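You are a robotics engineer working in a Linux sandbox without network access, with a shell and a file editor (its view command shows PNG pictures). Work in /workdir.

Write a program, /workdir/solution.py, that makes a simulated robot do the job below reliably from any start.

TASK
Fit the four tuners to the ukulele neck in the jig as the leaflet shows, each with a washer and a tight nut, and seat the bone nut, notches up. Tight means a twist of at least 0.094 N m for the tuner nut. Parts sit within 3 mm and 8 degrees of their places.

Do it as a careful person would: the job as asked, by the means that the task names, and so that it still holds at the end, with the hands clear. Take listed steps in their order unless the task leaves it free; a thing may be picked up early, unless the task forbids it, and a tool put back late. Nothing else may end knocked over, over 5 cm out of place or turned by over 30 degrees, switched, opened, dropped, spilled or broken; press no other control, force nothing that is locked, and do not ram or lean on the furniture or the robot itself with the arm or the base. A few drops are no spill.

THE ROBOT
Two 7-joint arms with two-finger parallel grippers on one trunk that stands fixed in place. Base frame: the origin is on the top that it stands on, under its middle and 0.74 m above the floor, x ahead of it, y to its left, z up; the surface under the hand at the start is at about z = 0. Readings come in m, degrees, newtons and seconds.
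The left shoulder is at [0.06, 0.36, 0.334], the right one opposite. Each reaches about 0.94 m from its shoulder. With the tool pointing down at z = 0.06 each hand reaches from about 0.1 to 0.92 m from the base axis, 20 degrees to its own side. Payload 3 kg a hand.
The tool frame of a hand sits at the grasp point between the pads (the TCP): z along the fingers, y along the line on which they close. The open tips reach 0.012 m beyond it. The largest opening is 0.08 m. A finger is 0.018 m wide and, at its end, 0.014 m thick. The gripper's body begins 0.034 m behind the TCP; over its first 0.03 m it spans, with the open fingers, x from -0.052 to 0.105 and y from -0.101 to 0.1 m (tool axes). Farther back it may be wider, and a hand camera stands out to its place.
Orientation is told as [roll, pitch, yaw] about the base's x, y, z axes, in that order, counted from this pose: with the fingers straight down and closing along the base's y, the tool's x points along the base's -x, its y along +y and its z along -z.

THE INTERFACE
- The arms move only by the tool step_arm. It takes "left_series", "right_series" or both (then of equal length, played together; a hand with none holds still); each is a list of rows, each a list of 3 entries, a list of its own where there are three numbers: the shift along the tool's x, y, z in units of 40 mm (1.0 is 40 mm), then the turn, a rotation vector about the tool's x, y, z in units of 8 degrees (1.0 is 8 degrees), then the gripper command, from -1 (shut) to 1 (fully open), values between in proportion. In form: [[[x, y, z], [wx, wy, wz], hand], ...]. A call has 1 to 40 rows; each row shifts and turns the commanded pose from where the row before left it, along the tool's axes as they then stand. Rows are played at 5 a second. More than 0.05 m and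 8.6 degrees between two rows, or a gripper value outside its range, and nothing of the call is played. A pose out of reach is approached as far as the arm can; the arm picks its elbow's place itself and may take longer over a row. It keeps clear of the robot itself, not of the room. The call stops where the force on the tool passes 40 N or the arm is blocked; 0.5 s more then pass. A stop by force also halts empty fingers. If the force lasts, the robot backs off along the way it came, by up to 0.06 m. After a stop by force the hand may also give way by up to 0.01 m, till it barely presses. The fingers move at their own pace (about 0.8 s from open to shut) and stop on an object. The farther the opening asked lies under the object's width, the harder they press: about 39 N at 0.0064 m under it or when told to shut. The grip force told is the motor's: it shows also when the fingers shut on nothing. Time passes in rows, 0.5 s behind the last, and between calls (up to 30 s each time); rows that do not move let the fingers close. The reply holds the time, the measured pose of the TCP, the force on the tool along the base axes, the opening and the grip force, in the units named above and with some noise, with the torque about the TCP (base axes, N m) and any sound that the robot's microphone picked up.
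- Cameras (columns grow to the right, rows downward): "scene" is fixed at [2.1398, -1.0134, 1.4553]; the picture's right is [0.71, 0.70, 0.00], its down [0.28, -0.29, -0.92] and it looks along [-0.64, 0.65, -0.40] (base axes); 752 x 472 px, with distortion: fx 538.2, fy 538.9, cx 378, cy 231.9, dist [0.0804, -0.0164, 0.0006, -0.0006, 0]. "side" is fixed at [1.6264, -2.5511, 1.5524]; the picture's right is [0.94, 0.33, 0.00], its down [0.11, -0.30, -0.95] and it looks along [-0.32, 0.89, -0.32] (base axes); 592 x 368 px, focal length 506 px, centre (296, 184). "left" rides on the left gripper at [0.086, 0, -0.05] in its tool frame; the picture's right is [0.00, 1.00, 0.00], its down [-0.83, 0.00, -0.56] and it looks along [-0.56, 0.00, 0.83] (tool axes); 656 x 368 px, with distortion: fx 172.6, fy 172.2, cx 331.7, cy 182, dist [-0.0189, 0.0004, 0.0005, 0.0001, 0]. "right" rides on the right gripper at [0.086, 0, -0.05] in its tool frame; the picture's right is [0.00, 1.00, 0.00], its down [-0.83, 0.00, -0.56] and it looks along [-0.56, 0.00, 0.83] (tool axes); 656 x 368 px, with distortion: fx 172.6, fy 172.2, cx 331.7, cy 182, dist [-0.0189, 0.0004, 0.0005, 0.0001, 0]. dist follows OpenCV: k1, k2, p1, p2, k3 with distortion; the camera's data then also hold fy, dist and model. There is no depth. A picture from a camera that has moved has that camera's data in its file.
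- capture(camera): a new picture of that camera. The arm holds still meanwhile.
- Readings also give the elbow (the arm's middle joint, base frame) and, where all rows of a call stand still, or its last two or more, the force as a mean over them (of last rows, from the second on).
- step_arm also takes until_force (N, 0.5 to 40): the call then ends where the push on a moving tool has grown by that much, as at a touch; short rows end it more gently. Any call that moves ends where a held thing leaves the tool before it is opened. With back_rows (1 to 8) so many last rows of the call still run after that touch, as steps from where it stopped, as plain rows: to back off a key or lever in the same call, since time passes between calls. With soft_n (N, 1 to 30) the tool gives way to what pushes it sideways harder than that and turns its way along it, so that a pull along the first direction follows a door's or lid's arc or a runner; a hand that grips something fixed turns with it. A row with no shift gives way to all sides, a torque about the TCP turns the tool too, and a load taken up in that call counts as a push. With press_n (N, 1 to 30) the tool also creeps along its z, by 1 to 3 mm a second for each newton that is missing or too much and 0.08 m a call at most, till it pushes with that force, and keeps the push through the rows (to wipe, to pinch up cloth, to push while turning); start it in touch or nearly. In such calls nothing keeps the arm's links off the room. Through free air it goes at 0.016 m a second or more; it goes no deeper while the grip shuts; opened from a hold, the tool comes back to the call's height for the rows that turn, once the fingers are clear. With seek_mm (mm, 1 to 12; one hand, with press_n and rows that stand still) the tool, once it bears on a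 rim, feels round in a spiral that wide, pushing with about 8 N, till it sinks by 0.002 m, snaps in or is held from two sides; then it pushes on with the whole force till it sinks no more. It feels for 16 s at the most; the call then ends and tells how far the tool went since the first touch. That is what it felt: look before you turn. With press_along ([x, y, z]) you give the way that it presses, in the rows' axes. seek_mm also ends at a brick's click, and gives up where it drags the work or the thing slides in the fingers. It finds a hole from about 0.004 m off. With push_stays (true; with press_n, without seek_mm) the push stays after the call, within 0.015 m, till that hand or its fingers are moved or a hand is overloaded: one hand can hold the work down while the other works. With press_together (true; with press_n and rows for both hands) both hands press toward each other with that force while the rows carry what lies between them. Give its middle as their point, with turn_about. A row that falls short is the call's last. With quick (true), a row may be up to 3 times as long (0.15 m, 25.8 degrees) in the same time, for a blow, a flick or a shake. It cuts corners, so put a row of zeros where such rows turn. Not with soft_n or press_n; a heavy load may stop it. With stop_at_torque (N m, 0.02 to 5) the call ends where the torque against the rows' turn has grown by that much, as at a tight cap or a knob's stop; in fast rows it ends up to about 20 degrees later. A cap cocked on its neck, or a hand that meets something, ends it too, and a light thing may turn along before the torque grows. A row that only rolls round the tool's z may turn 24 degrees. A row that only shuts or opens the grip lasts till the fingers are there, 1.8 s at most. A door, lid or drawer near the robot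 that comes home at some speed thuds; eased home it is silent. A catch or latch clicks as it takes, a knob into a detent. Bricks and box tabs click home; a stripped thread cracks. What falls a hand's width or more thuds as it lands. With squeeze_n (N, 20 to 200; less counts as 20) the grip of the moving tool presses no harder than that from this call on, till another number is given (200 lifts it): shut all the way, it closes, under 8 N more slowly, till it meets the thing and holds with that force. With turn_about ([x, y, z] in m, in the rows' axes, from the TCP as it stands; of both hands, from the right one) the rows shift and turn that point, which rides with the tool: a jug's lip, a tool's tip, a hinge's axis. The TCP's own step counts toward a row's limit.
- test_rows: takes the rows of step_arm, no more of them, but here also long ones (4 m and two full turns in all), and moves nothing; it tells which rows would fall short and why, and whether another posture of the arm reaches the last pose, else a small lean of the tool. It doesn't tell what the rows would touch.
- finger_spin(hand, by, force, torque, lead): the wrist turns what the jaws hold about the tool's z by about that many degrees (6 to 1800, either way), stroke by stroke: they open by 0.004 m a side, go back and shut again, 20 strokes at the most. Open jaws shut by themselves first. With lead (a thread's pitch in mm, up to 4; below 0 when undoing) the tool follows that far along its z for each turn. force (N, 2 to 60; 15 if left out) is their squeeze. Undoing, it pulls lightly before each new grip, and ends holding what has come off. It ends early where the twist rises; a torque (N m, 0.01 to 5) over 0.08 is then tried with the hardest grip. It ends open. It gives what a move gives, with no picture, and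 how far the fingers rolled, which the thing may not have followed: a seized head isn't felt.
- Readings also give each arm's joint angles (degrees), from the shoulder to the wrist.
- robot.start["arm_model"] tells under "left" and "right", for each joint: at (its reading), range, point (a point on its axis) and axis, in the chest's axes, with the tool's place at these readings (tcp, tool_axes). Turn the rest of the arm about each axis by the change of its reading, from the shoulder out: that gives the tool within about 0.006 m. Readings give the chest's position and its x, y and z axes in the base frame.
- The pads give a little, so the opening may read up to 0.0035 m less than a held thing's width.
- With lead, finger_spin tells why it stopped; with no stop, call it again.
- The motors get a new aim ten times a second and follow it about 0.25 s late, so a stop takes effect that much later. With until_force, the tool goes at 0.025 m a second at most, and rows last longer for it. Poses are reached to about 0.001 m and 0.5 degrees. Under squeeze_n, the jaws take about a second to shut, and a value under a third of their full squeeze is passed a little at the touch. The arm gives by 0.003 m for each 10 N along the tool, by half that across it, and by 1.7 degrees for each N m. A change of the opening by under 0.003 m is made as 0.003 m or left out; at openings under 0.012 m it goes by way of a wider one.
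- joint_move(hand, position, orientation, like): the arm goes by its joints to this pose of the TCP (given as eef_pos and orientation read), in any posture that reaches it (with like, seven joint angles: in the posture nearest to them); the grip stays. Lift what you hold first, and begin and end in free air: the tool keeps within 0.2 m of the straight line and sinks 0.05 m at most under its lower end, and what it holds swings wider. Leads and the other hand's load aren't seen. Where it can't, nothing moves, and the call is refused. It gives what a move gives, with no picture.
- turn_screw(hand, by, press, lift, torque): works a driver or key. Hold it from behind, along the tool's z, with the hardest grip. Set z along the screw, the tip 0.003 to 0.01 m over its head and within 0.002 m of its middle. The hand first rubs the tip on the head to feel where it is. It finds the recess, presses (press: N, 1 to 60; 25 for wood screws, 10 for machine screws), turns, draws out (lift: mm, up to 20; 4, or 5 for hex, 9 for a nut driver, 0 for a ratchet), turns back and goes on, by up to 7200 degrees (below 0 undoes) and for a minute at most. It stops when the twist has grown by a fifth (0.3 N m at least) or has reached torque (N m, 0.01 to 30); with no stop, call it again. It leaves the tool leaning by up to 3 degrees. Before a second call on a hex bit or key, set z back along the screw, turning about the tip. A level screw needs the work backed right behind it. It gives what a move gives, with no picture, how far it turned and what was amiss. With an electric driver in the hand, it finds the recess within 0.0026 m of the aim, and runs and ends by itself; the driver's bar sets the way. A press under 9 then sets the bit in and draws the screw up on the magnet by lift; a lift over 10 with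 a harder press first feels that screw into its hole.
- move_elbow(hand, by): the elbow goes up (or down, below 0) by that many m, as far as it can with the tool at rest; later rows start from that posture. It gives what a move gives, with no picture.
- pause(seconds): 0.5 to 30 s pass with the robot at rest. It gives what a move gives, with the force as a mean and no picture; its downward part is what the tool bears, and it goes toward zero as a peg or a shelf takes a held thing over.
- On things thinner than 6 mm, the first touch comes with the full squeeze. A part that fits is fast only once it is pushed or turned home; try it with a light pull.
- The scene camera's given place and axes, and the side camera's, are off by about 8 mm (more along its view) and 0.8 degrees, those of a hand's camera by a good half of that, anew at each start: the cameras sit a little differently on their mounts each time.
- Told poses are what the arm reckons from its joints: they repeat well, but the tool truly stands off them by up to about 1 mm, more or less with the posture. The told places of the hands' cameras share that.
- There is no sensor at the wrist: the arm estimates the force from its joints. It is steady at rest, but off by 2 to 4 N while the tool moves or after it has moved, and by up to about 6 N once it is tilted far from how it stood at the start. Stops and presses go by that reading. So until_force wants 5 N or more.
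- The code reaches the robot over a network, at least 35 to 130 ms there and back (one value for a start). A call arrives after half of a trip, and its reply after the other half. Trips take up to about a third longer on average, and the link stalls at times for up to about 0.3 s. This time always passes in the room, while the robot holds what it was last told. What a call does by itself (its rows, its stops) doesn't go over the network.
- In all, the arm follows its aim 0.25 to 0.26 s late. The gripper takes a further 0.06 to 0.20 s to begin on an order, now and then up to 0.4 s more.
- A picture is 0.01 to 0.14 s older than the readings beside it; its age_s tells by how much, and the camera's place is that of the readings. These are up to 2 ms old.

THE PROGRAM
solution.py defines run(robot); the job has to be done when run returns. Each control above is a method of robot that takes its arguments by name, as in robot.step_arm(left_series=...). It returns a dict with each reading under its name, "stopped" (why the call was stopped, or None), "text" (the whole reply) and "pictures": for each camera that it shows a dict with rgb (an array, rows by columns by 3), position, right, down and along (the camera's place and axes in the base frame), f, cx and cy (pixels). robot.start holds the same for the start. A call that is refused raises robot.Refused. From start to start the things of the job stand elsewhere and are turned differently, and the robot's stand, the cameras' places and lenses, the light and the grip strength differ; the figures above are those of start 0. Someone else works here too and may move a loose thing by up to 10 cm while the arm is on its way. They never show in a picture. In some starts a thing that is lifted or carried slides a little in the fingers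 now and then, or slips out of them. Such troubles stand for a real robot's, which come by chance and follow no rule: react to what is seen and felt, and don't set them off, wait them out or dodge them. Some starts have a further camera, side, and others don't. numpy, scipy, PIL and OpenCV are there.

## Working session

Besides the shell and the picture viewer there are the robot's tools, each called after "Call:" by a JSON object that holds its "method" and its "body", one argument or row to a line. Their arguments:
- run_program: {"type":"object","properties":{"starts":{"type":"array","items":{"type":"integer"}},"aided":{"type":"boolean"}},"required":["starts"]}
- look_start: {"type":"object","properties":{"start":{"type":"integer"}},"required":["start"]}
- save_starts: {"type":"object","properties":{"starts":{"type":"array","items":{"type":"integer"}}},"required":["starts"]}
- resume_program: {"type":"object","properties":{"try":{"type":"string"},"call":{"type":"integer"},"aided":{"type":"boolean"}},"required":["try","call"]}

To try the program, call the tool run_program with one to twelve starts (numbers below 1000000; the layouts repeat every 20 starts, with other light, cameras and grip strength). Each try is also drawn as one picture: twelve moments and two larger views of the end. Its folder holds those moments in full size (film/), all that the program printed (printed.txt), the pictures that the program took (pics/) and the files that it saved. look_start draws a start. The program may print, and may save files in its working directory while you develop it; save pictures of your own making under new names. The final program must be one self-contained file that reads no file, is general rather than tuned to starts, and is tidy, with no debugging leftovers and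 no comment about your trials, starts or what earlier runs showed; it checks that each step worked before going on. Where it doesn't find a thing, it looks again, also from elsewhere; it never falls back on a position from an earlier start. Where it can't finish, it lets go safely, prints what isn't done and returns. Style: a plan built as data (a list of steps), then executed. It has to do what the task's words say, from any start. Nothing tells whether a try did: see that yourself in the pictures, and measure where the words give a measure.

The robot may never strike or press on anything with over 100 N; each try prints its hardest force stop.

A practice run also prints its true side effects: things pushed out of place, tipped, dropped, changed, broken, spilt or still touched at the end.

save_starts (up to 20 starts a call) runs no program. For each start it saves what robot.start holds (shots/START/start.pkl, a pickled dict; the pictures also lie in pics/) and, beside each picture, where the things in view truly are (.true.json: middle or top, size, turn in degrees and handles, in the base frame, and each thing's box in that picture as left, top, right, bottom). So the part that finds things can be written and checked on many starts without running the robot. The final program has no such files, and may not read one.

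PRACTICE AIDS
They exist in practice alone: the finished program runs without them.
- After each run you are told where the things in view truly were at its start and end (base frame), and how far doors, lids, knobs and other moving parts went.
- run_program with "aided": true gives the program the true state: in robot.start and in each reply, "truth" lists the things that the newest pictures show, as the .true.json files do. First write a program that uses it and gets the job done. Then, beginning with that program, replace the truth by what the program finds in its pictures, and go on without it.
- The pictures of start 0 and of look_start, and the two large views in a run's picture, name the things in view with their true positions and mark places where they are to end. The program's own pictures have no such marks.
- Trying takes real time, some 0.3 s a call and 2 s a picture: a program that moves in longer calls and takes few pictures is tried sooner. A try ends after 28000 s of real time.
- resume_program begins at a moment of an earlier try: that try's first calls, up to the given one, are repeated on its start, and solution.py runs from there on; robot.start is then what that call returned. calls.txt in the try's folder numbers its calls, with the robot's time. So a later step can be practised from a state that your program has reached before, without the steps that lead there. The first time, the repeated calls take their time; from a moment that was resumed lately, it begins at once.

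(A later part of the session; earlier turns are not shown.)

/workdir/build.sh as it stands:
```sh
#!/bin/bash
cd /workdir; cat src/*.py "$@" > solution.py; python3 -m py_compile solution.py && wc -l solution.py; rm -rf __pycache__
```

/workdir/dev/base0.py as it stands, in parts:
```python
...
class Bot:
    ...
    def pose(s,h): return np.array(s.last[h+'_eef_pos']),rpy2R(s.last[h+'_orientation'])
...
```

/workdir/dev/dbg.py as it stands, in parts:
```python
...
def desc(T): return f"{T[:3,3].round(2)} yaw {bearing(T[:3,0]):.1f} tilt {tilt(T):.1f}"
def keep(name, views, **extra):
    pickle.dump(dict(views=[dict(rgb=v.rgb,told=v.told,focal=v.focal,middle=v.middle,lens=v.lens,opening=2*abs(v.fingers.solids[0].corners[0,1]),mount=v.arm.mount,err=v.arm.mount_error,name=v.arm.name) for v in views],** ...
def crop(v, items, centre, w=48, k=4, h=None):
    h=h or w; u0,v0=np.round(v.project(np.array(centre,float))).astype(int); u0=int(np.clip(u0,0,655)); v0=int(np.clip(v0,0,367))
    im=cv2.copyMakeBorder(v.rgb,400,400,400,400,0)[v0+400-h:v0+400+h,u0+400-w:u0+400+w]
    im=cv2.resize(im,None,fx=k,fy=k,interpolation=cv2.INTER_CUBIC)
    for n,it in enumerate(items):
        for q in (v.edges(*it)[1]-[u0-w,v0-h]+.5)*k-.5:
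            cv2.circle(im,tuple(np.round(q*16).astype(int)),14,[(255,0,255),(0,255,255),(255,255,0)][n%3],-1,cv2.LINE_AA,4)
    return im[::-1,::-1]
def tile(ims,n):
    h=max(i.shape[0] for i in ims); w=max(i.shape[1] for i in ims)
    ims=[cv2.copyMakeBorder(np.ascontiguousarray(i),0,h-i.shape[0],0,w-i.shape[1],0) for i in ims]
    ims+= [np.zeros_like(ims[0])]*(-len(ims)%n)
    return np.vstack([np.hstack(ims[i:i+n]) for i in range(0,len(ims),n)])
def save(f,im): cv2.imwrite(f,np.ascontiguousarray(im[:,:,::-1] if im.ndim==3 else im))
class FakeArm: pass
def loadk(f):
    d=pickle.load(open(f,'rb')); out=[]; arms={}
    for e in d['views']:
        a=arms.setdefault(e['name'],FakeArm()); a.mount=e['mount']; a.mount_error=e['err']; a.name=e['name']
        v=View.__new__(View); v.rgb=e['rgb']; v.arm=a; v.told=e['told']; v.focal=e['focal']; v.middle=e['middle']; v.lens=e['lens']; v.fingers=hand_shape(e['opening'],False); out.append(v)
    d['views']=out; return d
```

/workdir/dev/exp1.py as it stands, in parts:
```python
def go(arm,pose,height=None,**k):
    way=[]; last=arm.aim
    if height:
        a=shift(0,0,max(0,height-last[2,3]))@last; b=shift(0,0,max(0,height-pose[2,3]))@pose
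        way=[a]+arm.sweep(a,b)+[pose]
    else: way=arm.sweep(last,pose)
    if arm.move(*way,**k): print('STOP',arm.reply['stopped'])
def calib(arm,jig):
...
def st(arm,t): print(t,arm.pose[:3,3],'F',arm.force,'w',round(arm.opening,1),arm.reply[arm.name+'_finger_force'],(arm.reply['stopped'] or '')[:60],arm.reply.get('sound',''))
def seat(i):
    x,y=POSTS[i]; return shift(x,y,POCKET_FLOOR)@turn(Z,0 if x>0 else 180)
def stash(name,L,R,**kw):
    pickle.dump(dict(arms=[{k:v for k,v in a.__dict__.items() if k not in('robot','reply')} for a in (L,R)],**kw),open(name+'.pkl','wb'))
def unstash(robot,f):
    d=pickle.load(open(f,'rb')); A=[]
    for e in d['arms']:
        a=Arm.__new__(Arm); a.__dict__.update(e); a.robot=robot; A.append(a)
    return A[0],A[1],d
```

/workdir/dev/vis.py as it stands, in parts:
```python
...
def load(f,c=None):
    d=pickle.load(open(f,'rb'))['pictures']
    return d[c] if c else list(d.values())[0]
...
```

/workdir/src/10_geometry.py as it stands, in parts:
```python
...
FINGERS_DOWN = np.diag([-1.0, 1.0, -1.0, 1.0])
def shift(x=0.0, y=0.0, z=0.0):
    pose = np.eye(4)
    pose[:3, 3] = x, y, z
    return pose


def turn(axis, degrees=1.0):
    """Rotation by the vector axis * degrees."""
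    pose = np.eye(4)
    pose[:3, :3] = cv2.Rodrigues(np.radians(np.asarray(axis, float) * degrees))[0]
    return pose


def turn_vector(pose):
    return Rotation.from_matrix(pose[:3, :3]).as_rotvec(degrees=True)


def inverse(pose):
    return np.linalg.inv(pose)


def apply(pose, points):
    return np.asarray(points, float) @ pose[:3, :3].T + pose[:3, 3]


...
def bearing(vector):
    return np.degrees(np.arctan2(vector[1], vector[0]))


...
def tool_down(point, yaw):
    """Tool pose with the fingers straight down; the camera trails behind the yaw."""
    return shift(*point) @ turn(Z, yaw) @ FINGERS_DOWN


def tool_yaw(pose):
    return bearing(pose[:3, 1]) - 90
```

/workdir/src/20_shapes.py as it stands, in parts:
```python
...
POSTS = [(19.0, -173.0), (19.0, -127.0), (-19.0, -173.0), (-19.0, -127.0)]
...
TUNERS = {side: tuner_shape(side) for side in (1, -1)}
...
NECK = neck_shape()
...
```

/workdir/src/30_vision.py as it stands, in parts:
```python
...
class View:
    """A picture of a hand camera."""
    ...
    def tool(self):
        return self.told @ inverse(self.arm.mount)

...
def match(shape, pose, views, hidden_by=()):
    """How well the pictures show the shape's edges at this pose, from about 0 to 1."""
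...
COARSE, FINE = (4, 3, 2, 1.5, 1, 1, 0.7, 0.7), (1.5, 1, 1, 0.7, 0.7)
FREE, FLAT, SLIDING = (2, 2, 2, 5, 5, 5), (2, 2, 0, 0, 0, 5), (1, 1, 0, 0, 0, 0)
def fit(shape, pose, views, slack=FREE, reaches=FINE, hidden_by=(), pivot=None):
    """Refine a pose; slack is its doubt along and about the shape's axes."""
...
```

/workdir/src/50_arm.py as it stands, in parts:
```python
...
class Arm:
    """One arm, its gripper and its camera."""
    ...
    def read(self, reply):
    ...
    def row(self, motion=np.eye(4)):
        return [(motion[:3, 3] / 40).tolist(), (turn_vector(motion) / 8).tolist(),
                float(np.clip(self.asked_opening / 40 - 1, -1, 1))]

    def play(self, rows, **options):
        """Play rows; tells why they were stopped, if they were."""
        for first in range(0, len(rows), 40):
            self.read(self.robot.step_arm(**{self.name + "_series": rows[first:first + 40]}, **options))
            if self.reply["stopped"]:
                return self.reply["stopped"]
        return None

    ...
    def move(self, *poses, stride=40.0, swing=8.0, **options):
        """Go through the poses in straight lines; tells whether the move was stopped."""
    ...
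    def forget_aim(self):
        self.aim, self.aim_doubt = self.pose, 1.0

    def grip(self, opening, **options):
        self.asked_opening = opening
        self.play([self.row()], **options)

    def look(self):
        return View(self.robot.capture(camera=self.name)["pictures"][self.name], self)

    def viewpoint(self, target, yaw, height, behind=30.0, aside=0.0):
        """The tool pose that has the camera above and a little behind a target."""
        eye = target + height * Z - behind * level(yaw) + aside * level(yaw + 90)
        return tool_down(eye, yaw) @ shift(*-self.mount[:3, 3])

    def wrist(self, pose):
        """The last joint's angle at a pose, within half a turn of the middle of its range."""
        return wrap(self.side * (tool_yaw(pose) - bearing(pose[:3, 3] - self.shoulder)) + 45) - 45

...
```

Call:
{"method": "resume_program", "body": {
  "try": "009_start6",
  "call": 44,
  "aided": true
}}

```text
start 6: the program ran to its end; ended at 93 s after 4 calls; force stops 0; side effects: none; picture: runs/010_start6/film.png
truly, at the start (base frame, m): ukulele tuner middle [0.558, -0.226, 0.032], turned 129.0 degrees; ukulele tuner middle [0.47, -0.203, 0.032], turned -107.0 degrees; ukulele tuner middle [0.477, -0.344, 0.022], turned -162.0 degrees; ukulele tuner middle [0.329, -0.285, 0.032], turned 58.0 degrees; ukulele neck middle [0.54, 0.062, 0.038], turned 90.0 degrees; brass tuner washer middle [0.375, 0.318, 0.019], turned 90.0 degrees; brass tuner washer middle [0.375, 0.364, 0.019], turned 90.0 degrees; brass tuner washer middle [0.329, 0.318, 0.019], turned 90.0 degrees; brass tuner washer middle [0.329, 0.364, 0.019], turned 90.0 degrees; white bone nut middle [0.492, 0.386, 0.015], turned 23.0 degrees; tuner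 nut middle [0.554, 0.318, 0.013], turned 57.0 degrees; tuner nut middle [0.602, 0.45, 0.003], turned -179.0 degrees; tuner nut middle [0.337, 0.455, 0.003], turned 89.0 degrees; tuner nut middle [0.369, 0.455, 0.003], turned -3.0 degrees; ukulele board middle [0.445, 0.06, 0.024], turned 90.0 degrees; maple neck jig middle [0.375, 0.06, 0.033], turned 90.0 degrees
truly, at the end (base frame, m): ukulele tuner middle [0.407, -0.112, 0.069], turned 90.0 degrees; ukulele tuner middle [0.407, -0.065, 0.069], turned 91.0 degrees; ukulele tuner middle [0.477, -0.344, 0.022], turned -162.0 degrees; ukulele tuner middle [0.329, -0.285, 0.032], turned 58.0 degrees; ukulele neck middle [0.54, 0.062, 0.038], turned 90.0 degrees; brass tuner washer middle [0.375, 0.318, 0.019], turned 90.0 degrees; brass tuner washer middle [0.375, 0.364, 0.019], turned 90.0 degrees; brass tuner washer middle [0.329, 0.318, 0.019], turned 90.0 degrees; brass tuner washer middle [0.329, 0.364, 0.019], turned 90.0 degrees; white bone nut middle [0.492, 0.386, 0.015], turned 23.0 degrees; tuner nut middle [0.554, 0.318, 0.013], turned 57.0 degrees; tuner nut middle [0.337, 0.455, 0.003], turned 89.0 degrees; tuner nut middle [0.369, 0.455, 0.003], turned -3.0 degrees; maple neck jig middle [0.375, 0.06, 0.033], turned 90.0 degrees; ukulele board middle [0.445, 0.06, 0.024], turned 90.0 degrees; ukulele leaflet middle [0.17, 0.06, 0.133], turned 90.0 degrees
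['stopped', 'text', 'time_s', 'chest position', 'chest axes', 'truth', 'pictures', 'arm_model']
start [393.8 -66.8  87.4] F [0.  0.4 1.4] w 6.6 38.7  
down [393.8 -67.   83.5] F [0.3 0.9 1.3] w 6.6 38.8 stopped in row 4 (right hand): the force on the tool changed 
seek [395.7 -66.5  75.6] F [-1.  -0.8  2.4] w 6.6 38.9 stopped in row 2 (right hand): it sank and bears again, or i 
4.299999999999997 time_s: 89.8
left_eef_pos: [0.4496, 0.5596, 0.3003]
left_orientation: [-0.1, 0.0, 0.0]
left_contact_force: [-0.6, -0.5, 0.3]
left_mean force: [-0.6, -0.47, 0.19]
left_ft_torque: [0.05, 0.17, 0.01]
left_width: 0.0799
left_finger_force: 0.0
left_joint angles: [-17.6, -16.9, -9.2, 141.8, -3.1, 55.0, -24.6]
left_elbow: [0.0428, 0.368, 0.6601]
right_eef_pos: [0.3957, -0.0665, 0.0756]
right_orientation: [0.0, 0.2, 179.2]
right_contact_force: [-1.0, -0.8, 2.4]
right_mean force: [-0.64, -0.71, 7.49]
right_ft_torque: [-0.16, -0.01, 0.15]
right_width: 0.0066
right_finger_force: 38.9
right_joint angles: [0.3, 18.3, 35.7, 145.9, -30.3, 21.6, -116.2]
right_elbow: [0.2231, -0.3111, 0.6129]
right joints allow a turn about the tool's z of: [300.0, -120.0]
the right tool went since the first touch: [0.0017, 0.0003, -0.0078]
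chest position: [-0.0001, -0.0, 0.3339]
chest axes: [[1.0, 0.0, 0.0], [0.0, 1.0, 
open [395.7 -66.5  75.5] F [-0.9  0.2  1.2] w 19.6 0.2
```

```bash
cd /workdir && cat > dev/exp2r.py <<'EOF'
def run(robot):
    d=loadk('/workdir/runs/009_start6/cal_right.pkl'); jig=d['jig']
    R=Arm(robot,'right'); R.forget_aim(); R.asked_opening=24
    R.mount=d['views'][0].arm.mount; R.mount_error=d['views'][0].arm.mount_error
    V=[]; robot.pause(seconds=.5); V.append(R.look()); st(R,'open')
    R.grip(0); robot.pause(seconds=.5); V.append(R.look()); st(R,'shut')
    R.move(shift(0,0,40)@R.aim,stride=10); V.append(R.look()); st(R,'up')
    R.move(tool_down((520,-300,100),R.aim[0,0]*0+tool_yaw(R.aim))); V.append(R.look())
    R.move(shift(0,0,-70)@R.aim,stride=4,until_force=6); V.append(R.look()); st(R,'down')
    R.grip(24); robot.pause(seconds=.5); V.append(R.look()); st(R,'open')
    R.move(shift(0,0,40)@R.aim,stride=10)
    p=R.pose[:3,3].copy(); p[2]=20
    for yaw in (-20,70,-110,160):
        go(R,R.viewpoint(p,yaw,105,35),100); V.append(R.look())
    keep('e2',V,jig=jig)
EOF
./build.sh dev/dbg.py dev/exp1.py dev/exp2r.py
```

```text
648 solution.py
```

Call:
{"method": "resume_program", "body": {
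  "try": "009_start6",
  "call": 40
}}

```text
start 6: the program crashed; ended at 74 s after 0 calls; force stops 0; side effects: none; picture: runs/011_start6/film.png
truly, at the start (base frame, m): ukulele tuner middle [0.558, -0.226, 0.032], turned 129.0 degrees; ukulele tuner middle [0.47, -0.203, 0.032], turned -107.0 degrees; ukulele tuner middle [0.477, -0.344, 0.022], turned -162.0 degrees; ukulele tuner middle [0.329, -0.285, 0.032], turned 58.0 degrees; ukulele neck middle [0.54, 0.062, 0.038], turned 90.0 degrees; brass tuner washer middle [0.375, 0.318, 0.019], turned 90.0 degrees; brass tuner washer middle [0.375, 0.364, 0.019], turned 90.0 degrees; brass tuner washer middle [0.329, 0.318, 0.019], turned 90.0 degrees; brass tuner washer middle [0.329, 0.364, 0.019], turned 90.0 degrees; white bone nut middle [0.492, 0.386, 0.015], turned 23.0 degrees; tuner nut middle [0.554, 0.318, 0.013], turned 57.0 degrees; tuner nut middle [0.602, 0.45, 0.003], turned -179.0 degrees; tuner nut middle [0.337, 0.455, 0.003], turned 89.0 degrees; tuner nut middle [0.369, 0.455, 0.003], turned -3.0 degrees; ukulele board middle [0.445, 0.06, 0.024], turned 90.0 degrees; maple neck jig middle [0.375, 0.06, 0.033], turned 90.0 degrees
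truly, at the end (base frame, m): ukulele tuner middle [0.407, -0.112, 0.069], turned 90.0 degrees; ukulele tuner middle [0.47, -0.203, 0.032], turned -107.0 degrees; ukulele tuner middle [0.477, -0.344, 0.022], turned -162.0 degrees; ukulele tuner middle [0.329, -0.285, 0.032], turned 58.0 degrees; ukulele neck middle [0.54, 0.062, 0.038], turned 90.0 degrees; brass tuner washer middle [0.375, 0.318, 0.019], turned 90.0 degrees; brass tuner washer middle [0.375, 0.364, 0.019], turned 90.0 degrees; brass tuner washer middle [0.329, 0.318, 0.019], turned 90.0 degrees; brass tuner washer middle [0.329, 0.364, 0.019], turned 90.0 degrees; white bone nut middle [0.492, 0.386, 0.015], turned 23.0 degrees; tuner nut middle [0.554, 0.318, 0.013], turned 57.0 degrees; tuner nut middle [0.337, 0.455, 0.003], turned 89.0 degrees; tuner nut middle [0.369, 0.455, 0.003], turned -3.0 degrees; maple neck jig middle [0.375, 0.06, 0.033], turned 90.0 degrees; ukulele board middle [0.445, 0.06, 0.024], turned 90.0 degrees; ukulele leaflet middle [0.17, 0.06, 0.133], turned 90.0 degrees
Traceback (most recent call last):
  File "solution.py", line 636, in run
    R=Arm(robot,'right'); R.forget_aim(); R.asked_opening=24
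  File "solution.py", line 505, in __init__
    self.mount = inverse(self.pose) @ View(robot.start["pictures"][name], self).told
                                           ~~~~~~~~~~~~~~~~~~~~~~~^^^^^^
KeyError: 'right'
```

```bash
cd /workdir && cat >> dev/exp1.py <<'EOF'
def mk(robot,name,cal,opening):
    d=loadk(cal); R=Arm.__new__(Arm); R.robot=robot; R.name=name; R.side=1 if name=='left' else -1; R.shoulder=np.array([60,360*R.side,334.]); R.read(robot.start); R.forget_aim(); R.asked_opening=opening
    R.mount=d['views'][0].arm.mount; R.mount_error=d['views'][0].arm.mount_error
    return R,d['jig']
EOF
python3 - <<'EOF'
s=open('/workdir/dev/exp2r.py').read().split('\n')
s[1:4]=["    R,jig=mk(robot,'right','/workdir/runs/009_start6/cal_right.pkl',24)"]
open('/workdir/dev/exp2r.py','w').write('\n'.join(s))
EOF
./build.sh dev/dbg.py dev/exp1.py dev/exp2r.py
```

```text
650 solution.py
```

Call:
{"method": "resume_program", "body": {
  "try": "009_start6",
  "call": 40
}}

```text
start 6: the program ran to its end; ended at 110 s after 23 calls; force stops 0; side effects: none; picture: runs/012_start6/film.png
truly, at the start (base frame, m): ukulele tuner middle [0.558, -0.226, 0.032], turned 129.0 degrees; ukulele tuner middle [0.47, -0.203, 0.032], turned -107.0 degrees; ukulele tuner middle [0.477, -0.344, 0.022], turned -162.0 degrees; ukulele tuner middle [0.329, -0.285, 0.032], turned 58.0 degrees; ukulele neck middle [0.54, 0.062, 0.038], turned 90.0 degrees; brass tuner washer middle [0.375, 0.318, 0.019], turned 90.0 degrees; brass tuner washer middle [0.375, 0.364, 0.019], turned 90.0 degrees; brass tuner washer middle [0.329, 0.318, 0.019], turned 90.0 degrees; brass tuner washer middle [0.329, 0.364, 0.019], turned 90.0 degrees; white bone nut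 middle [0.492, 0.386, 0.015], turned 23.0 degrees; tuner nut middle [0.554, 0.318, 0.013], turned 57.0 degrees; tuner nut middle [0.602, 0.45, 0.003], turned -179.0 degrees; tuner nut middle [0.337, 0.455, 0.003], turned 89.0 degrees; tuner nut middle [0.369, 0.455, 0.003], turned -3.0 degrees; ukulele board middle [0.445, 0.06, 0.024], turned 90.0 degrees; maple neck jig middle [0.375, 0.06, 0.033], turned 90.0 degrees
truly, at the end (base frame, m): ukulele tuner middle [0.407, -0.112, 0.069], turned 90.0 degrees; ukulele tuner middle [0.501, -0.336, 0.008], turned 93.0 degrees; ukulele tuner middle [0.477, -0.344, 0.022], turned -162.0 degrees; ukulele tuner middle [0.329, -0.285, 0.032], turned 58.0 degrees; ukulele neck middle [0.54, 0.062, 0.038], turned 90.0 degrees; brass tuner washer middle [0.375, 0.318, 0.019], turned 90.0 degrees; brass tuner washer middle [0.375, 0.364, 0.019], turned 90.0 degrees; brass tuner washer middle [0.329, 0.318, 0.019], turned 90.0 degrees; brass tuner washer middle [0.329, 0.364, 0.019], turned 90.0 degrees; white bone nut middle [0.492, 0.386, 0.015], turned 23.0 degrees; tuner nut middle [0.554, 0.318, 0.013], turned 57.0 degrees; tuner nut middle [0.602, 0.45, 0.003], turned -179.0 degrees; tuner nut middle [0.337, 0.455, 0.003], turned 89.0 degrees; tuner nut middle [0.369, 0.455, 0.003], turned -3.0 degrees; maple neck jig middle [0.375, 0.06, 0.033], turned 90.0 degrees; ukulele board middle [0.445, 0.06, 0.024], turned 90.0 degrees
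open [ 481.7 -203.4   37.7] F [-1.7  0.3  2.7] w 23.8 0.1  
shut [ 481.7 -203.5   37.8] F [-1.7  0.2  3. ] w 6.6 38.9  
up [ 481.7 -203.8   77.4] F [-0.6 -0.8 -0.1] w 6.6 38.7  
down [ 520.4 -300.6   37.6] F [0.5 0.3 1.5] w 6.6 38.5 stopped in row 18 (right hand): the force on the tool change 
open [ 520.3 -300.6   37.6] F [0.6 0.2 0.9] w 23.7 0.0
```

```bash
cd /workdir && cat > dev/lib.py <<'EOF'
import glob
for f in sorted(glob.glob('/workdir/src/*.py'))+['/workdir/dev/dbg.py']: exec(compile(open(f).read(),f,'exec'))
EOF
cat > /tmp/a.py <<'EOF'
exec(open('/workdir/dev/lib.py').read())
d=loadk('/workdir/runs/012_start6/e2.pkl'); V=d['views']; S=TUNERS[1]
T0=shift(481.9,-204.26,10)@turn(Z,162.3)
held=inverse(V[0].tool)@T0
ims=[]
for v in V[:6]:
    T=fit(S,v.tool@held,[v],(1,1,.2,.5,.5,5)); print(desc(FINGERS_DOWN@inverse(v.tool)@T), round(match(S,T,[v]),2))
    ims.append(crop(v,[],apply(v.tool@held,(8,0,12)),50,5))
save('/workdir/v/a.png',tile(ims,3))
EOF
python3 /tmp/a.py
```

```text
[  0.83  -1.66 -27.78] yaw -180.0 tilt 0.6 0.58
[  1.03  -0.91 -27.59] yaw -179.5 tilt 0.2 0.49
[  0.85  -0.3  -27.46] yaw -178.3 tilt 0.3 0.51
[  0.76  -0.18 -27.44] yaw -179.2 tilt 0.3 0.47
[  0.97  -1.02 -27.57] yaw -179.5 tilt 0.8 0.42
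[  1.57  -2.36 -27.57] yaw -179.2 tilt 0.2 0.34
```

View /workdir/v/a.png

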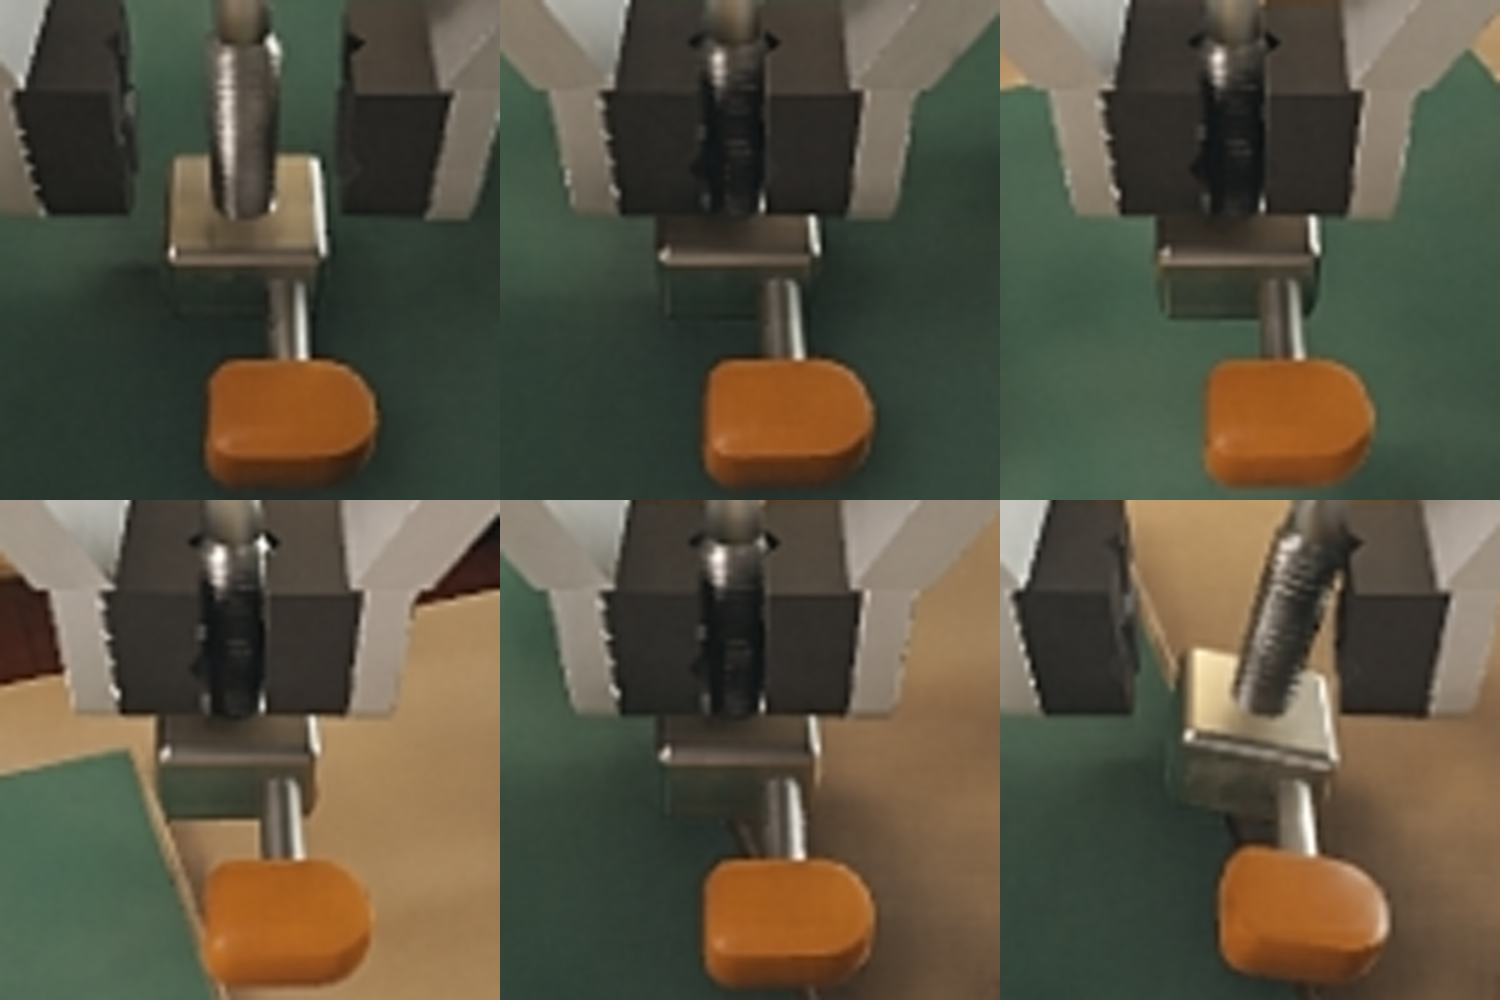

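```bash
cd /workdir && cat > dev/exp3r.py <<'EOF'
def cen(t): return np.array(t['centre'])*1000
def run(robot):
    L,R=Arm(robot,'left'),Arm(robot,'right')
    truth=robot.start['truth']
    jig=shift(*[cen(t)[:2] for t in truth if 'jig' in t['name']][0])
    go(R,tool_down((450,-560,300),0))
    jl=calib(L,jig)
    go(L,tool_down((450,560,300),0))
    jig=calib(R,jig)
    free=[0,1,2,3]; ims=[]
    for n,t in enumerate([t for t in truth if t['name']=='ukulele tuner']):
        c=cen(t); V=[]
        for yaw,aside in ((0,40),(0,-40)):
            go(R,R.viewpoint(c,yaw,120,40,aside),130); V.append(R.look())
        H=[]
        for side in (1,-1):
            for dy in (90,-90):
                T=shift(*c)@turn(Z,t['yaw']+dy)@shift(-13.5,-2.25*side,-21.5)
                T=fit(TUNERS[side],T,V,FREE,COARSE); H.append((match(TUNERS[side],T,V),side,T))
        H.sort(key=lambda h:-h[0]); s,side,T=H[0]; S=TUNERS[side]
        T=tool_down(T[:3,3],bearing(T[:3,0]))@FINGERS_DOWN; T[2,3]=round(T[2,3]/10)*10
        for rel in (180,160,200,140,220):
            G=T@tool_down((0,0,27),rel)
            if -195<R.wrist(G)<105: break
        go(R,R.viewpoint(apply(T,(10,0,10)),tool_yaw(G),105,35),130); v=R.look()
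        T=fit(S,T,[v],FLAT)
        G=T@tool_down((0,0,27),rel)@shift((0,1.5,-1.5,0)[n],0,0)
        R.asked_opening=24; go(R,G@shift(0,0,-35)); R.move(G,stride=10); v0=R.look(); R.grip(0); v1=R.look(); st(R,'grip')
        held=inverse(R.pose)@T
        for v in (v0,v1): print('   held',desc(FINGERS_DOWN@held),'->',desc(FINGERS_DOWN@inverse(v.tool)@fit(S,v.tool@held,[v],(1,1,.2,.5,.5,5))))
        held[1,3]=0
        i=[i for i in free if np.sign(POSTS[i][0])==side][0]; free.remove(i)
        goal=jig@seat(i)@inverse(held)
        go(R,shift(0,0,14)@goal,140)
        R.move(shift(0,0,-4)@goal,stride=2,until_force=6); print('   err',(R.pose-goal)[:3,3])
        if R.pose[2,3]>goal[2,3]+3:
            R.play([R.row()]*2,press_n=8,seek_mm=3); R.forget_aim(); print('   seek',(R.pose-goal)[:3,3])
        R.grip(20); R.move(R.aim@shift(0,0,-50),stride=15)
    t=[t for t in truth if t['name']=='ukulele neck'][0]
    neck=shift(*cen(t)[:2],-12)@turn(Z,t['yaw']-90)@shift(0,-2,0); V=[]
    for y in (-150,-50,60,160):
        go(R,R.viewpoint(apply(neck,(0,y,75)),90,120,30),150); V.append(R.look())
    neck=fit(NECK,neck,V,(2,2,2,1,2,1),COARSE); print('neck',desc(neck),turn_vector(neck),match(NECK,neck,V))
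    go(R,tool_down((450,-450,250),90),200)
    stash('s3',L,R,jig=jig,jl=jl,neck=neck,truth=truth)
EOF
./build.sh dev/dbg.py dev/exp1.py dev/exp3r.py
```

```text
682 solution.py
```

Call:
{"method": "run_program", "body": {
  "starts": [6],
  "aided": true
}}

```text
start 6: the program ran to its end; ended at 192 s after 98 calls; force stops 0; side effects: none; picture: runs/013_start6/film.png
truly, at the start (base frame, m): ukulele tuner middle [0.558, -0.226, 0.032], turned 129.0 degrees; ukulele tuner middle [0.47, -0.203, 0.032], turned -107.0 degrees; ukulele tuner middle [0.477, -0.344, 0.022], turned -162.0 degrees; ukulele tuner middle [0.329, -0.285, 0.032], turned 58.0 degrees; ukulele neck middle [0.54, 0.062, 0.038], turned 90.0 degrees; brass tuner washer middle [0.375, 0.318, 0.019], turned 90.0 degrees; brass tuner washer middle [0.375, 0.364, 0.019], turned 90.0 degrees; brass tuner washer middle [0.329, 0.318, 0.019], turned 90.0 degrees; brass tuner washer middle [0.329, 0.364, 0.019], turned 90.0 degrees; white bone nut middle [0.492, 0.386, 0.015], turned 23.0 degrees; tuner nut middle [0.554, 0.318, 0.013], turned 57.0 degrees; tuner nut middle [0.602, 0.45, 0.003], turned -179.0 degrees; tuner nut middle [0.337, 0.455, 0.003], turned 89.0 degrees; tuner nut middle [0.369, 0.455, 0.003], turned -3.0 degrees; ukulele board middle [0.445, 0.06, 0.024], turned 90.0 degrees; maple neck jig middle [0.375, 0.06, 0.033], turned 90.0 degrees
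truly, at the end (base frame, m): ukulele tuner middle [0.407, -0.114, 0.069], turned 90.0 degrees; ukulele tuner middle [0.407, -0.069, 0.069], turned 90.0 degrees; ukulele tuner middle [0.343, -0.115, 0.069], turned 90.0 degrees; ukulele tuner middle [0.343, -0.069, 0.069], turned 90.0 degrees; ukulele neck middle [0.54, 0.062, 0.038], turned 90.0 degrees; brass tuner washer middle [0.375, 0.318, 0.019], turned 90.0 degrees; brass tuner washer middle [0.375, 0.364, 0.019], turned 90.0 degrees; brass tuner washer middle [0.329, 0.318, 0.019], turned 90.0 degrees; brass tuner washer middle [0.329, 0.364, 0.019], turned 90.0 degrees; white bone nut middle [0.492, 0.386, 0.015], turned 23.0 degrees; tuner nut middle [0.554, 0.318, 0.013], turned 57.0 degrees; tuner nut middle [0.602, 0.45, 0.003], turned -179.0 degrees; tuner nut middle [0.337, 0.455, 0.003], turned 89.0 degrees; tuner nut middle [0.369, 0.455, 0.003], turned -3.0 degrees
left cal [1.95 1.16 4.04] [-0.12  0.13  0.15] [375.33  61.07   0.  ] yaw -0.1 tilt 0.0 0.7919161207777992
right cal [-2.01  2.94 -2.02] [-0.02 -0.12 -0.2 ] [374.44  60.49   0.  ] yaw -0.1 tilt 0.0 0.8324382737824669
grip [ 547.7 -235.3   36.8] F [ 0.9 -1.1  2. ] w 6.9 39.1  
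   held [ -0.58   0.51 -26.8 ] yaw -160.3 tilt 0.1 -> [ -1.77   0.68 -26.79] yaw -159.5 tilt 0.3
   held [ -0.58   0.51 -26.8 ] yaw -160.3 tilt 0.1 -> [ -1.47  -0.43 -26.63] yaw -160.6 tilt 0.6
   err [ 0.11 -0.1  -0.5 ]
grip [ 480.4 -203.8   37.1] F [-0.1  0.6  0.1] w 6.9 38.8  
   held [  1.69  -0.13 -27.1 ] yaw -180.0 tilt 0.1 -> [  2.36  -1.25 -27.25] yaw 179.3 tilt 0.6
   held [  1.69  -0.13 -27.1 ] yaw -180.0 tilt 0.1 -> [  2.44  -0.68 -26.98] yaw 179.5 tilt 0.3
   err [ 0.19 -0.26  8.  ]
   seek [ 2.19 -0.56 -0.  ]
grip [ 473.6 -329.    26.3] F [-0.5 -1.6  1. ] w 6.9 39.3  
   held [ -1.85  -0.16 -26.31] yaw 179.8 tilt 0.3 -> [ -3.22  -0.99 -26.55] yaw 179.9 tilt 0.1
   held [ -1.85  -0.16 -26.31] yaw 179.8 tilt 0.3 -> [ -3.48  -0.66 -26.32] yaw -178.4 tilt 0.5
   err [ 0.95 -0.13  6.9 ]
   seek [ 1.75 -5.03  0.  ]
grip [ 337.8 -292.9   36.9] F [-1.1  0.1  0.3] w 6.9 38.5  
   held [  0.24  -0.18 -26.9 ] yaw 179.9 tilt 0.1 -> [  0.78  -0.97 -27.11] yaw 179.1 tilt 0.4
   held [  0.24  -0.18 -26.9 ] yaw 179.9 tilt 0.1 -> [  0.61  -0.47 -27.14] yaw 179.7 tilt 0.3
   err [-0.47 -0.22  8.1 ]
   seek [-0.47 -4.02 -0.3 ]
neck [538.73  60.57 -11.49] yaw -0.1 tilt 0.4 [ 0.01  0.37 -0.08] 0.7048402480950082
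```

```bash
cd /workdir && ls runs/013_start6/pics | tr '\n' ' ' | cut -c1-900; echo; cat runs/013_start6/pics/$(ls runs/013_start6/pics | grep json | tail -1); echo; grep -n capture runs/013_start6/calls.txt | cut -d' ' -f1 | cut -d: -f2 | tr '\n' ' '
```

```text
000_left.json 000_left.png 000_right.json 000_right.png 000_scene.json 000_scene.png 000_side.json 000_side.png 004_left.json 004_left.png 006_left.json 006_left.png 009_left.json 009_left.png 011_left.json 011_left.png 014_left.json 014_left.png 017_left.json 017_left.png 021_right.json 021_right.png 023_right.json 023_right.png 026_right.json 026_right.png 028_right.json 028_right.png 031_right.json 031_right.png 034_right.json 034_right.png 036_right.json 036_right.png 039_right.json 039_right.png 042_right.json 042_right.png 045_right.json 045_right.png 047_right.json 047_right.png 056_right.json 056_right.png 058_right.json 058_right.png 060_right.json 060_right.png 064_right.json 064_right.png 066_right.json 066_right.png 076_right.json 076_right.png 078_right.json 078_right.png 081_right.json 081_right.png 084_right.json 084_right.png 086_right.json 086_right.png 095_right.json 09

{"position": [0.5385, 0.1912, 0.1839], "right": [-1.0, 0.0004, -0.003], "down": [-0.0014, 0.8264, 0.5631], "along": [0.0026, 0.5631, -0.8264], "f": 172.6, "cx": 331.7, "cy": 182.0, "fy": 172.2, "dist": [-0.0189, 0.0004, 0.0005, 0.0001, 0], "model": "radial", "age_s": 0.032}
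3 5 7 9 11 13 16 18 20 22 24 26 28 30 32 35 37 43 45 47 50 52 59 61 63 66 68 75 77 79 82 84 91 93 95 97 
```

```bash
cd /workdir && cat >> dev/lib.py <<'EOF'
import json
def pic(f,arm,opening=80):
    j=json.load(open(f+'.json')); j['rgb']=cv2.imread(f+'.png')[:,:,::-1].copy(); arm.opening=opening; return View(j,arm)
def arms(f):
    d=pickle.load(open(f,'rb')); A=[]
    for e in d['arms']:
        a=FakeArm(); a.__dict__.update(e); A.append(a)
    return A[0],A[1],d
EOF
cat > /tmp/a.py <<'EOF'
exec(open('/workdir/dev/lib.py').read())
L,R,d=arms('/workdir/runs/013_start6/s3.pkl')
import os
fs=sorted(f[:-5] for f in glob.glob('/workdir/runs/013_start6/pics/*right.json'))[7:]
ims=[]
TT=[(1,548.3,-235.5,10,38.5),(1,481.8,-204.5,10,162),(-1,473.8,-330.8,0,-72),(-1,337.9,-293.9,10,147.3)]
for n,(s,x,y,z,a) in enumerate(TT):
    S=TUNERS[s]
    for k in range(4):
        v=pic(fs[5*n+k],R,24); T=fit(S,shift(x,y,z)@turn(Z,a),[v],FLAT,COARSE[2:]); print(n,k,desc(T),round(match(S,T,[v]),2),v.eye)
        if k>=1: ims.append(crop(v,[(S,T)],apply(T,(10,0,15)),42,5,36))
save('/workdir/v/a.png',tile(ims,3))
EOF
python3 /tmp/a.py
```

```text
0 0 [ 548.29 -235.43   10.  ] yaw 36.9 tilt 0.0 0.65 [ 519.39 -187.    156.33]
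0 1 [ 548.41 -235.71   10.  ] yaw 38.9 tilt 0.0 0.58 [ 519.09 -267.41  155.02]
0 2 [ 548.36 -235.57   10.  ] yaw 38.7 tilt 0.0 0.66 [ 585.83 -217.19  128.31]
0 3 [ 548.07 -235.26   10.  ] yaw 39.3 tilt 0.0 0.6 [ 626.43 -205.13   90.63]
1 0 [ 481.89 -204.62   10.  ] yaw 162.2 tilt 0.0 0.62 [ 431.19 -163.81  156.22]
1 1 [ 482.07 -204.72   10.  ] yaw 161.4 tilt 0.0 0.58 [ 430.79 -243.41  155.73]
1 2 [ 482.02 -204.45   10.  ] yaw 162.4 tilt 0.0 0.59 [ 439.88 -191.91  128.43]
1 3 [ 482.23 -204.67   10.  ] yaw 162.5 tilt 0.0 0.57 [ 397.92 -179.4    90.93]
2 0 [ 474.29 -330.63    0.  ] yaw -71.9 tilt 0.0 0.46 [ 437.99 -304.51  144.23]
2 1 [ 474.09 -331.01    0.  ] yaw -71.4 tilt 0.0 0.52 [ 438.09 -385.01  145.03]
2 2 [ 474.24 -330.84    0.  ] yaw -72.8 tilt 0.0 0.55 [ 487.98 -370.14  118.73]
2 3 [ 474.16 -330.9     0.  ] yaw -71.5 tilt 0.0 0.52 [ 499.81 -408.97   80.53]
3 0 [ 337.79 -293.43   10.  ] yaw 148.1 tilt 0.0 0.58 [ 289.99 -245.7   155.43]
3 1 [ 338.18 -293.62   10.  ] yaw 148.1 tilt 0.0 0.66 [ 290.49 -325.1   155.93]
3 2 [ 337.87 -293.16   10.  ] yaw 148.6 tilt 0.0 0.61 [ 300.56 -271.28  128.53]
3 3 [ 338.44 -293.24   10.  ] yaw 148.1 tilt 0.0 0.61 [ 263.77 -249.89   91.22]
```

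View /workdir/v/a.png

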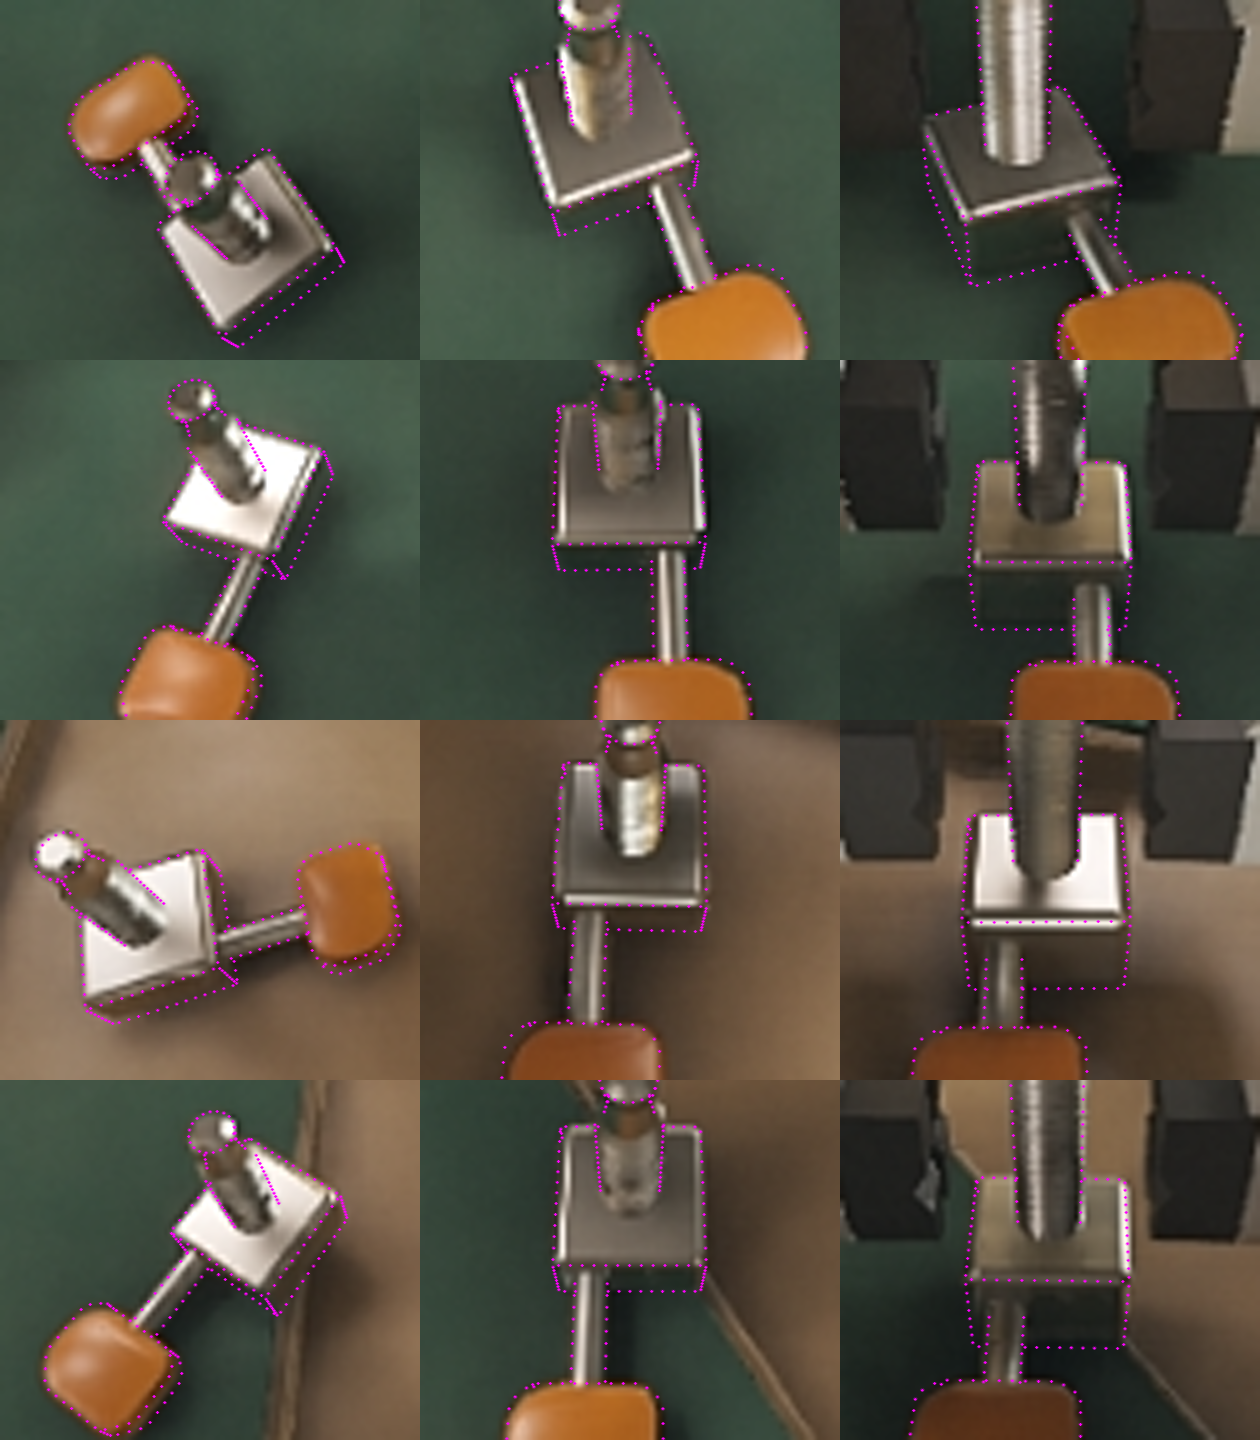

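```bash
cd /workdir && cat > dev/exp4r.py <<'EOF'
def run(robot):
    L,R,d=unstash(robot,'/workdir/runs/013_start6/s3.pkl'); out=[]
    for A,pts in ((R,[(450,-300,150),(600,-300,150),(330,-300,150),(400,-100,150),(550,100,150)]),(L,[(400,-100,150),(450,350,150),(600,400,150)])):
        for p in pts:
            for yaw in (0,-90*A.side,-180*A.side,70*A.side):
                go(A,tool_down(p,yaw)); a=A.pose; A.read(robot.pause(seconds=1)); v=A.look(); out.append((A.name,a,A.pose,v.told,A.reply[A.name+'_joint angles'],v.rgb))
        go(A,tool_down((450,560*A.side,300),0))
    pickle.dump(out,open('e4.pkl','wb'))
EOF
./build.sh dev/dbg.py dev/exp1.py dev/exp4r.py
```

```text
645 solution.py
```

Call:
{"method": "resume_program", "body": {
  "try": "013_start6",
  "call": 98
}}

```text
start 6: the program ran to its end; ended at 395 s after 98 calls; force stops 0; side effects: none; picture: runs/014_start6/film.png
truly, at the start (base frame, m): ukulele tuner middle [0.558, -0.226, 0.032], turned 129.0 degrees; ukulele tuner middle [0.47, -0.203, 0.032], turned -107.0 degrees; ukulele tuner middle [0.477, -0.344, 0.022], turned -162.0 degrees; ukulele tuner middle [0.329, -0.285, 0.032], turned 58.0 degrees; ukulele neck middle [0.54, 0.062, 0.038], turned 90.0 degrees; brass tuner washer middle [0.375, 0.318, 0.019], turned 90.0 degrees; brass tuner washer middle [0.375, 0.364, 0.019], turned 90.0 degrees; brass tuner washer middle [0.329, 0.318, 0.019], turned 90.0 degrees; brass tuner washer middle [0.329, 0.364, 0.019], turned 90.0 degrees; white bone nut middle [0.492, 0.386, 0.015], turned 23.0 degrees; tuner nut middle [0.554, 0.318, 0.013], turned 57.0 degrees; tuner nut middle [0.602, 0.45, 0.003], turned -179.0 degrees; tuner nut middle [0.337, 0.455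, 0.003], turned 89.0 degrees; tuner nut middle [0.369, 0.455, 0.003], turned -3.0 degrees; ukulele board middle [0.445, 0.06, 0.024], turned 90.0 degrees; maple neck jig middle [0.375, 0.06, 0.033], turned 90.0 degrees
truly, at the end (base frame, m): ukulele tuner middle [0.407, -0.114, 0.069], turned 90.0 degrees; ukulele tuner middle [0.407, -0.069, 0.069], turned 90.0 degrees; ukulele tuner middle [0.343, -0.115, 0.069], turned 90.0 degrees; ukulele tuner middle [0.343, -0.069, 0.069], turned 90.0 degrees; ukulele neck middle [0.54, 0.062, 0.038], turned 90.0 degrees; brass tuner washer middle [0.375, 0.364, 0.019], turned 90.0 degrees; brass tuner washer middle [0.329, 0.364, 0.019], turned 90.0 degrees; white bone nut middle [0.492, 0.386, 0.015], turned 23.0 degrees; tuner nut middle [0.554, 0.318, 0.013], turned 57.0 degrees; tuner nut middle [0.602, 0.45, 0.003], turned -179.0 degrees; tuner nut middle [0.337, 0.455, 0.003], turned 89.0 degrees; tuner nut middle [0.369, 0.455, 0.003], turned -3.0 degrees
```

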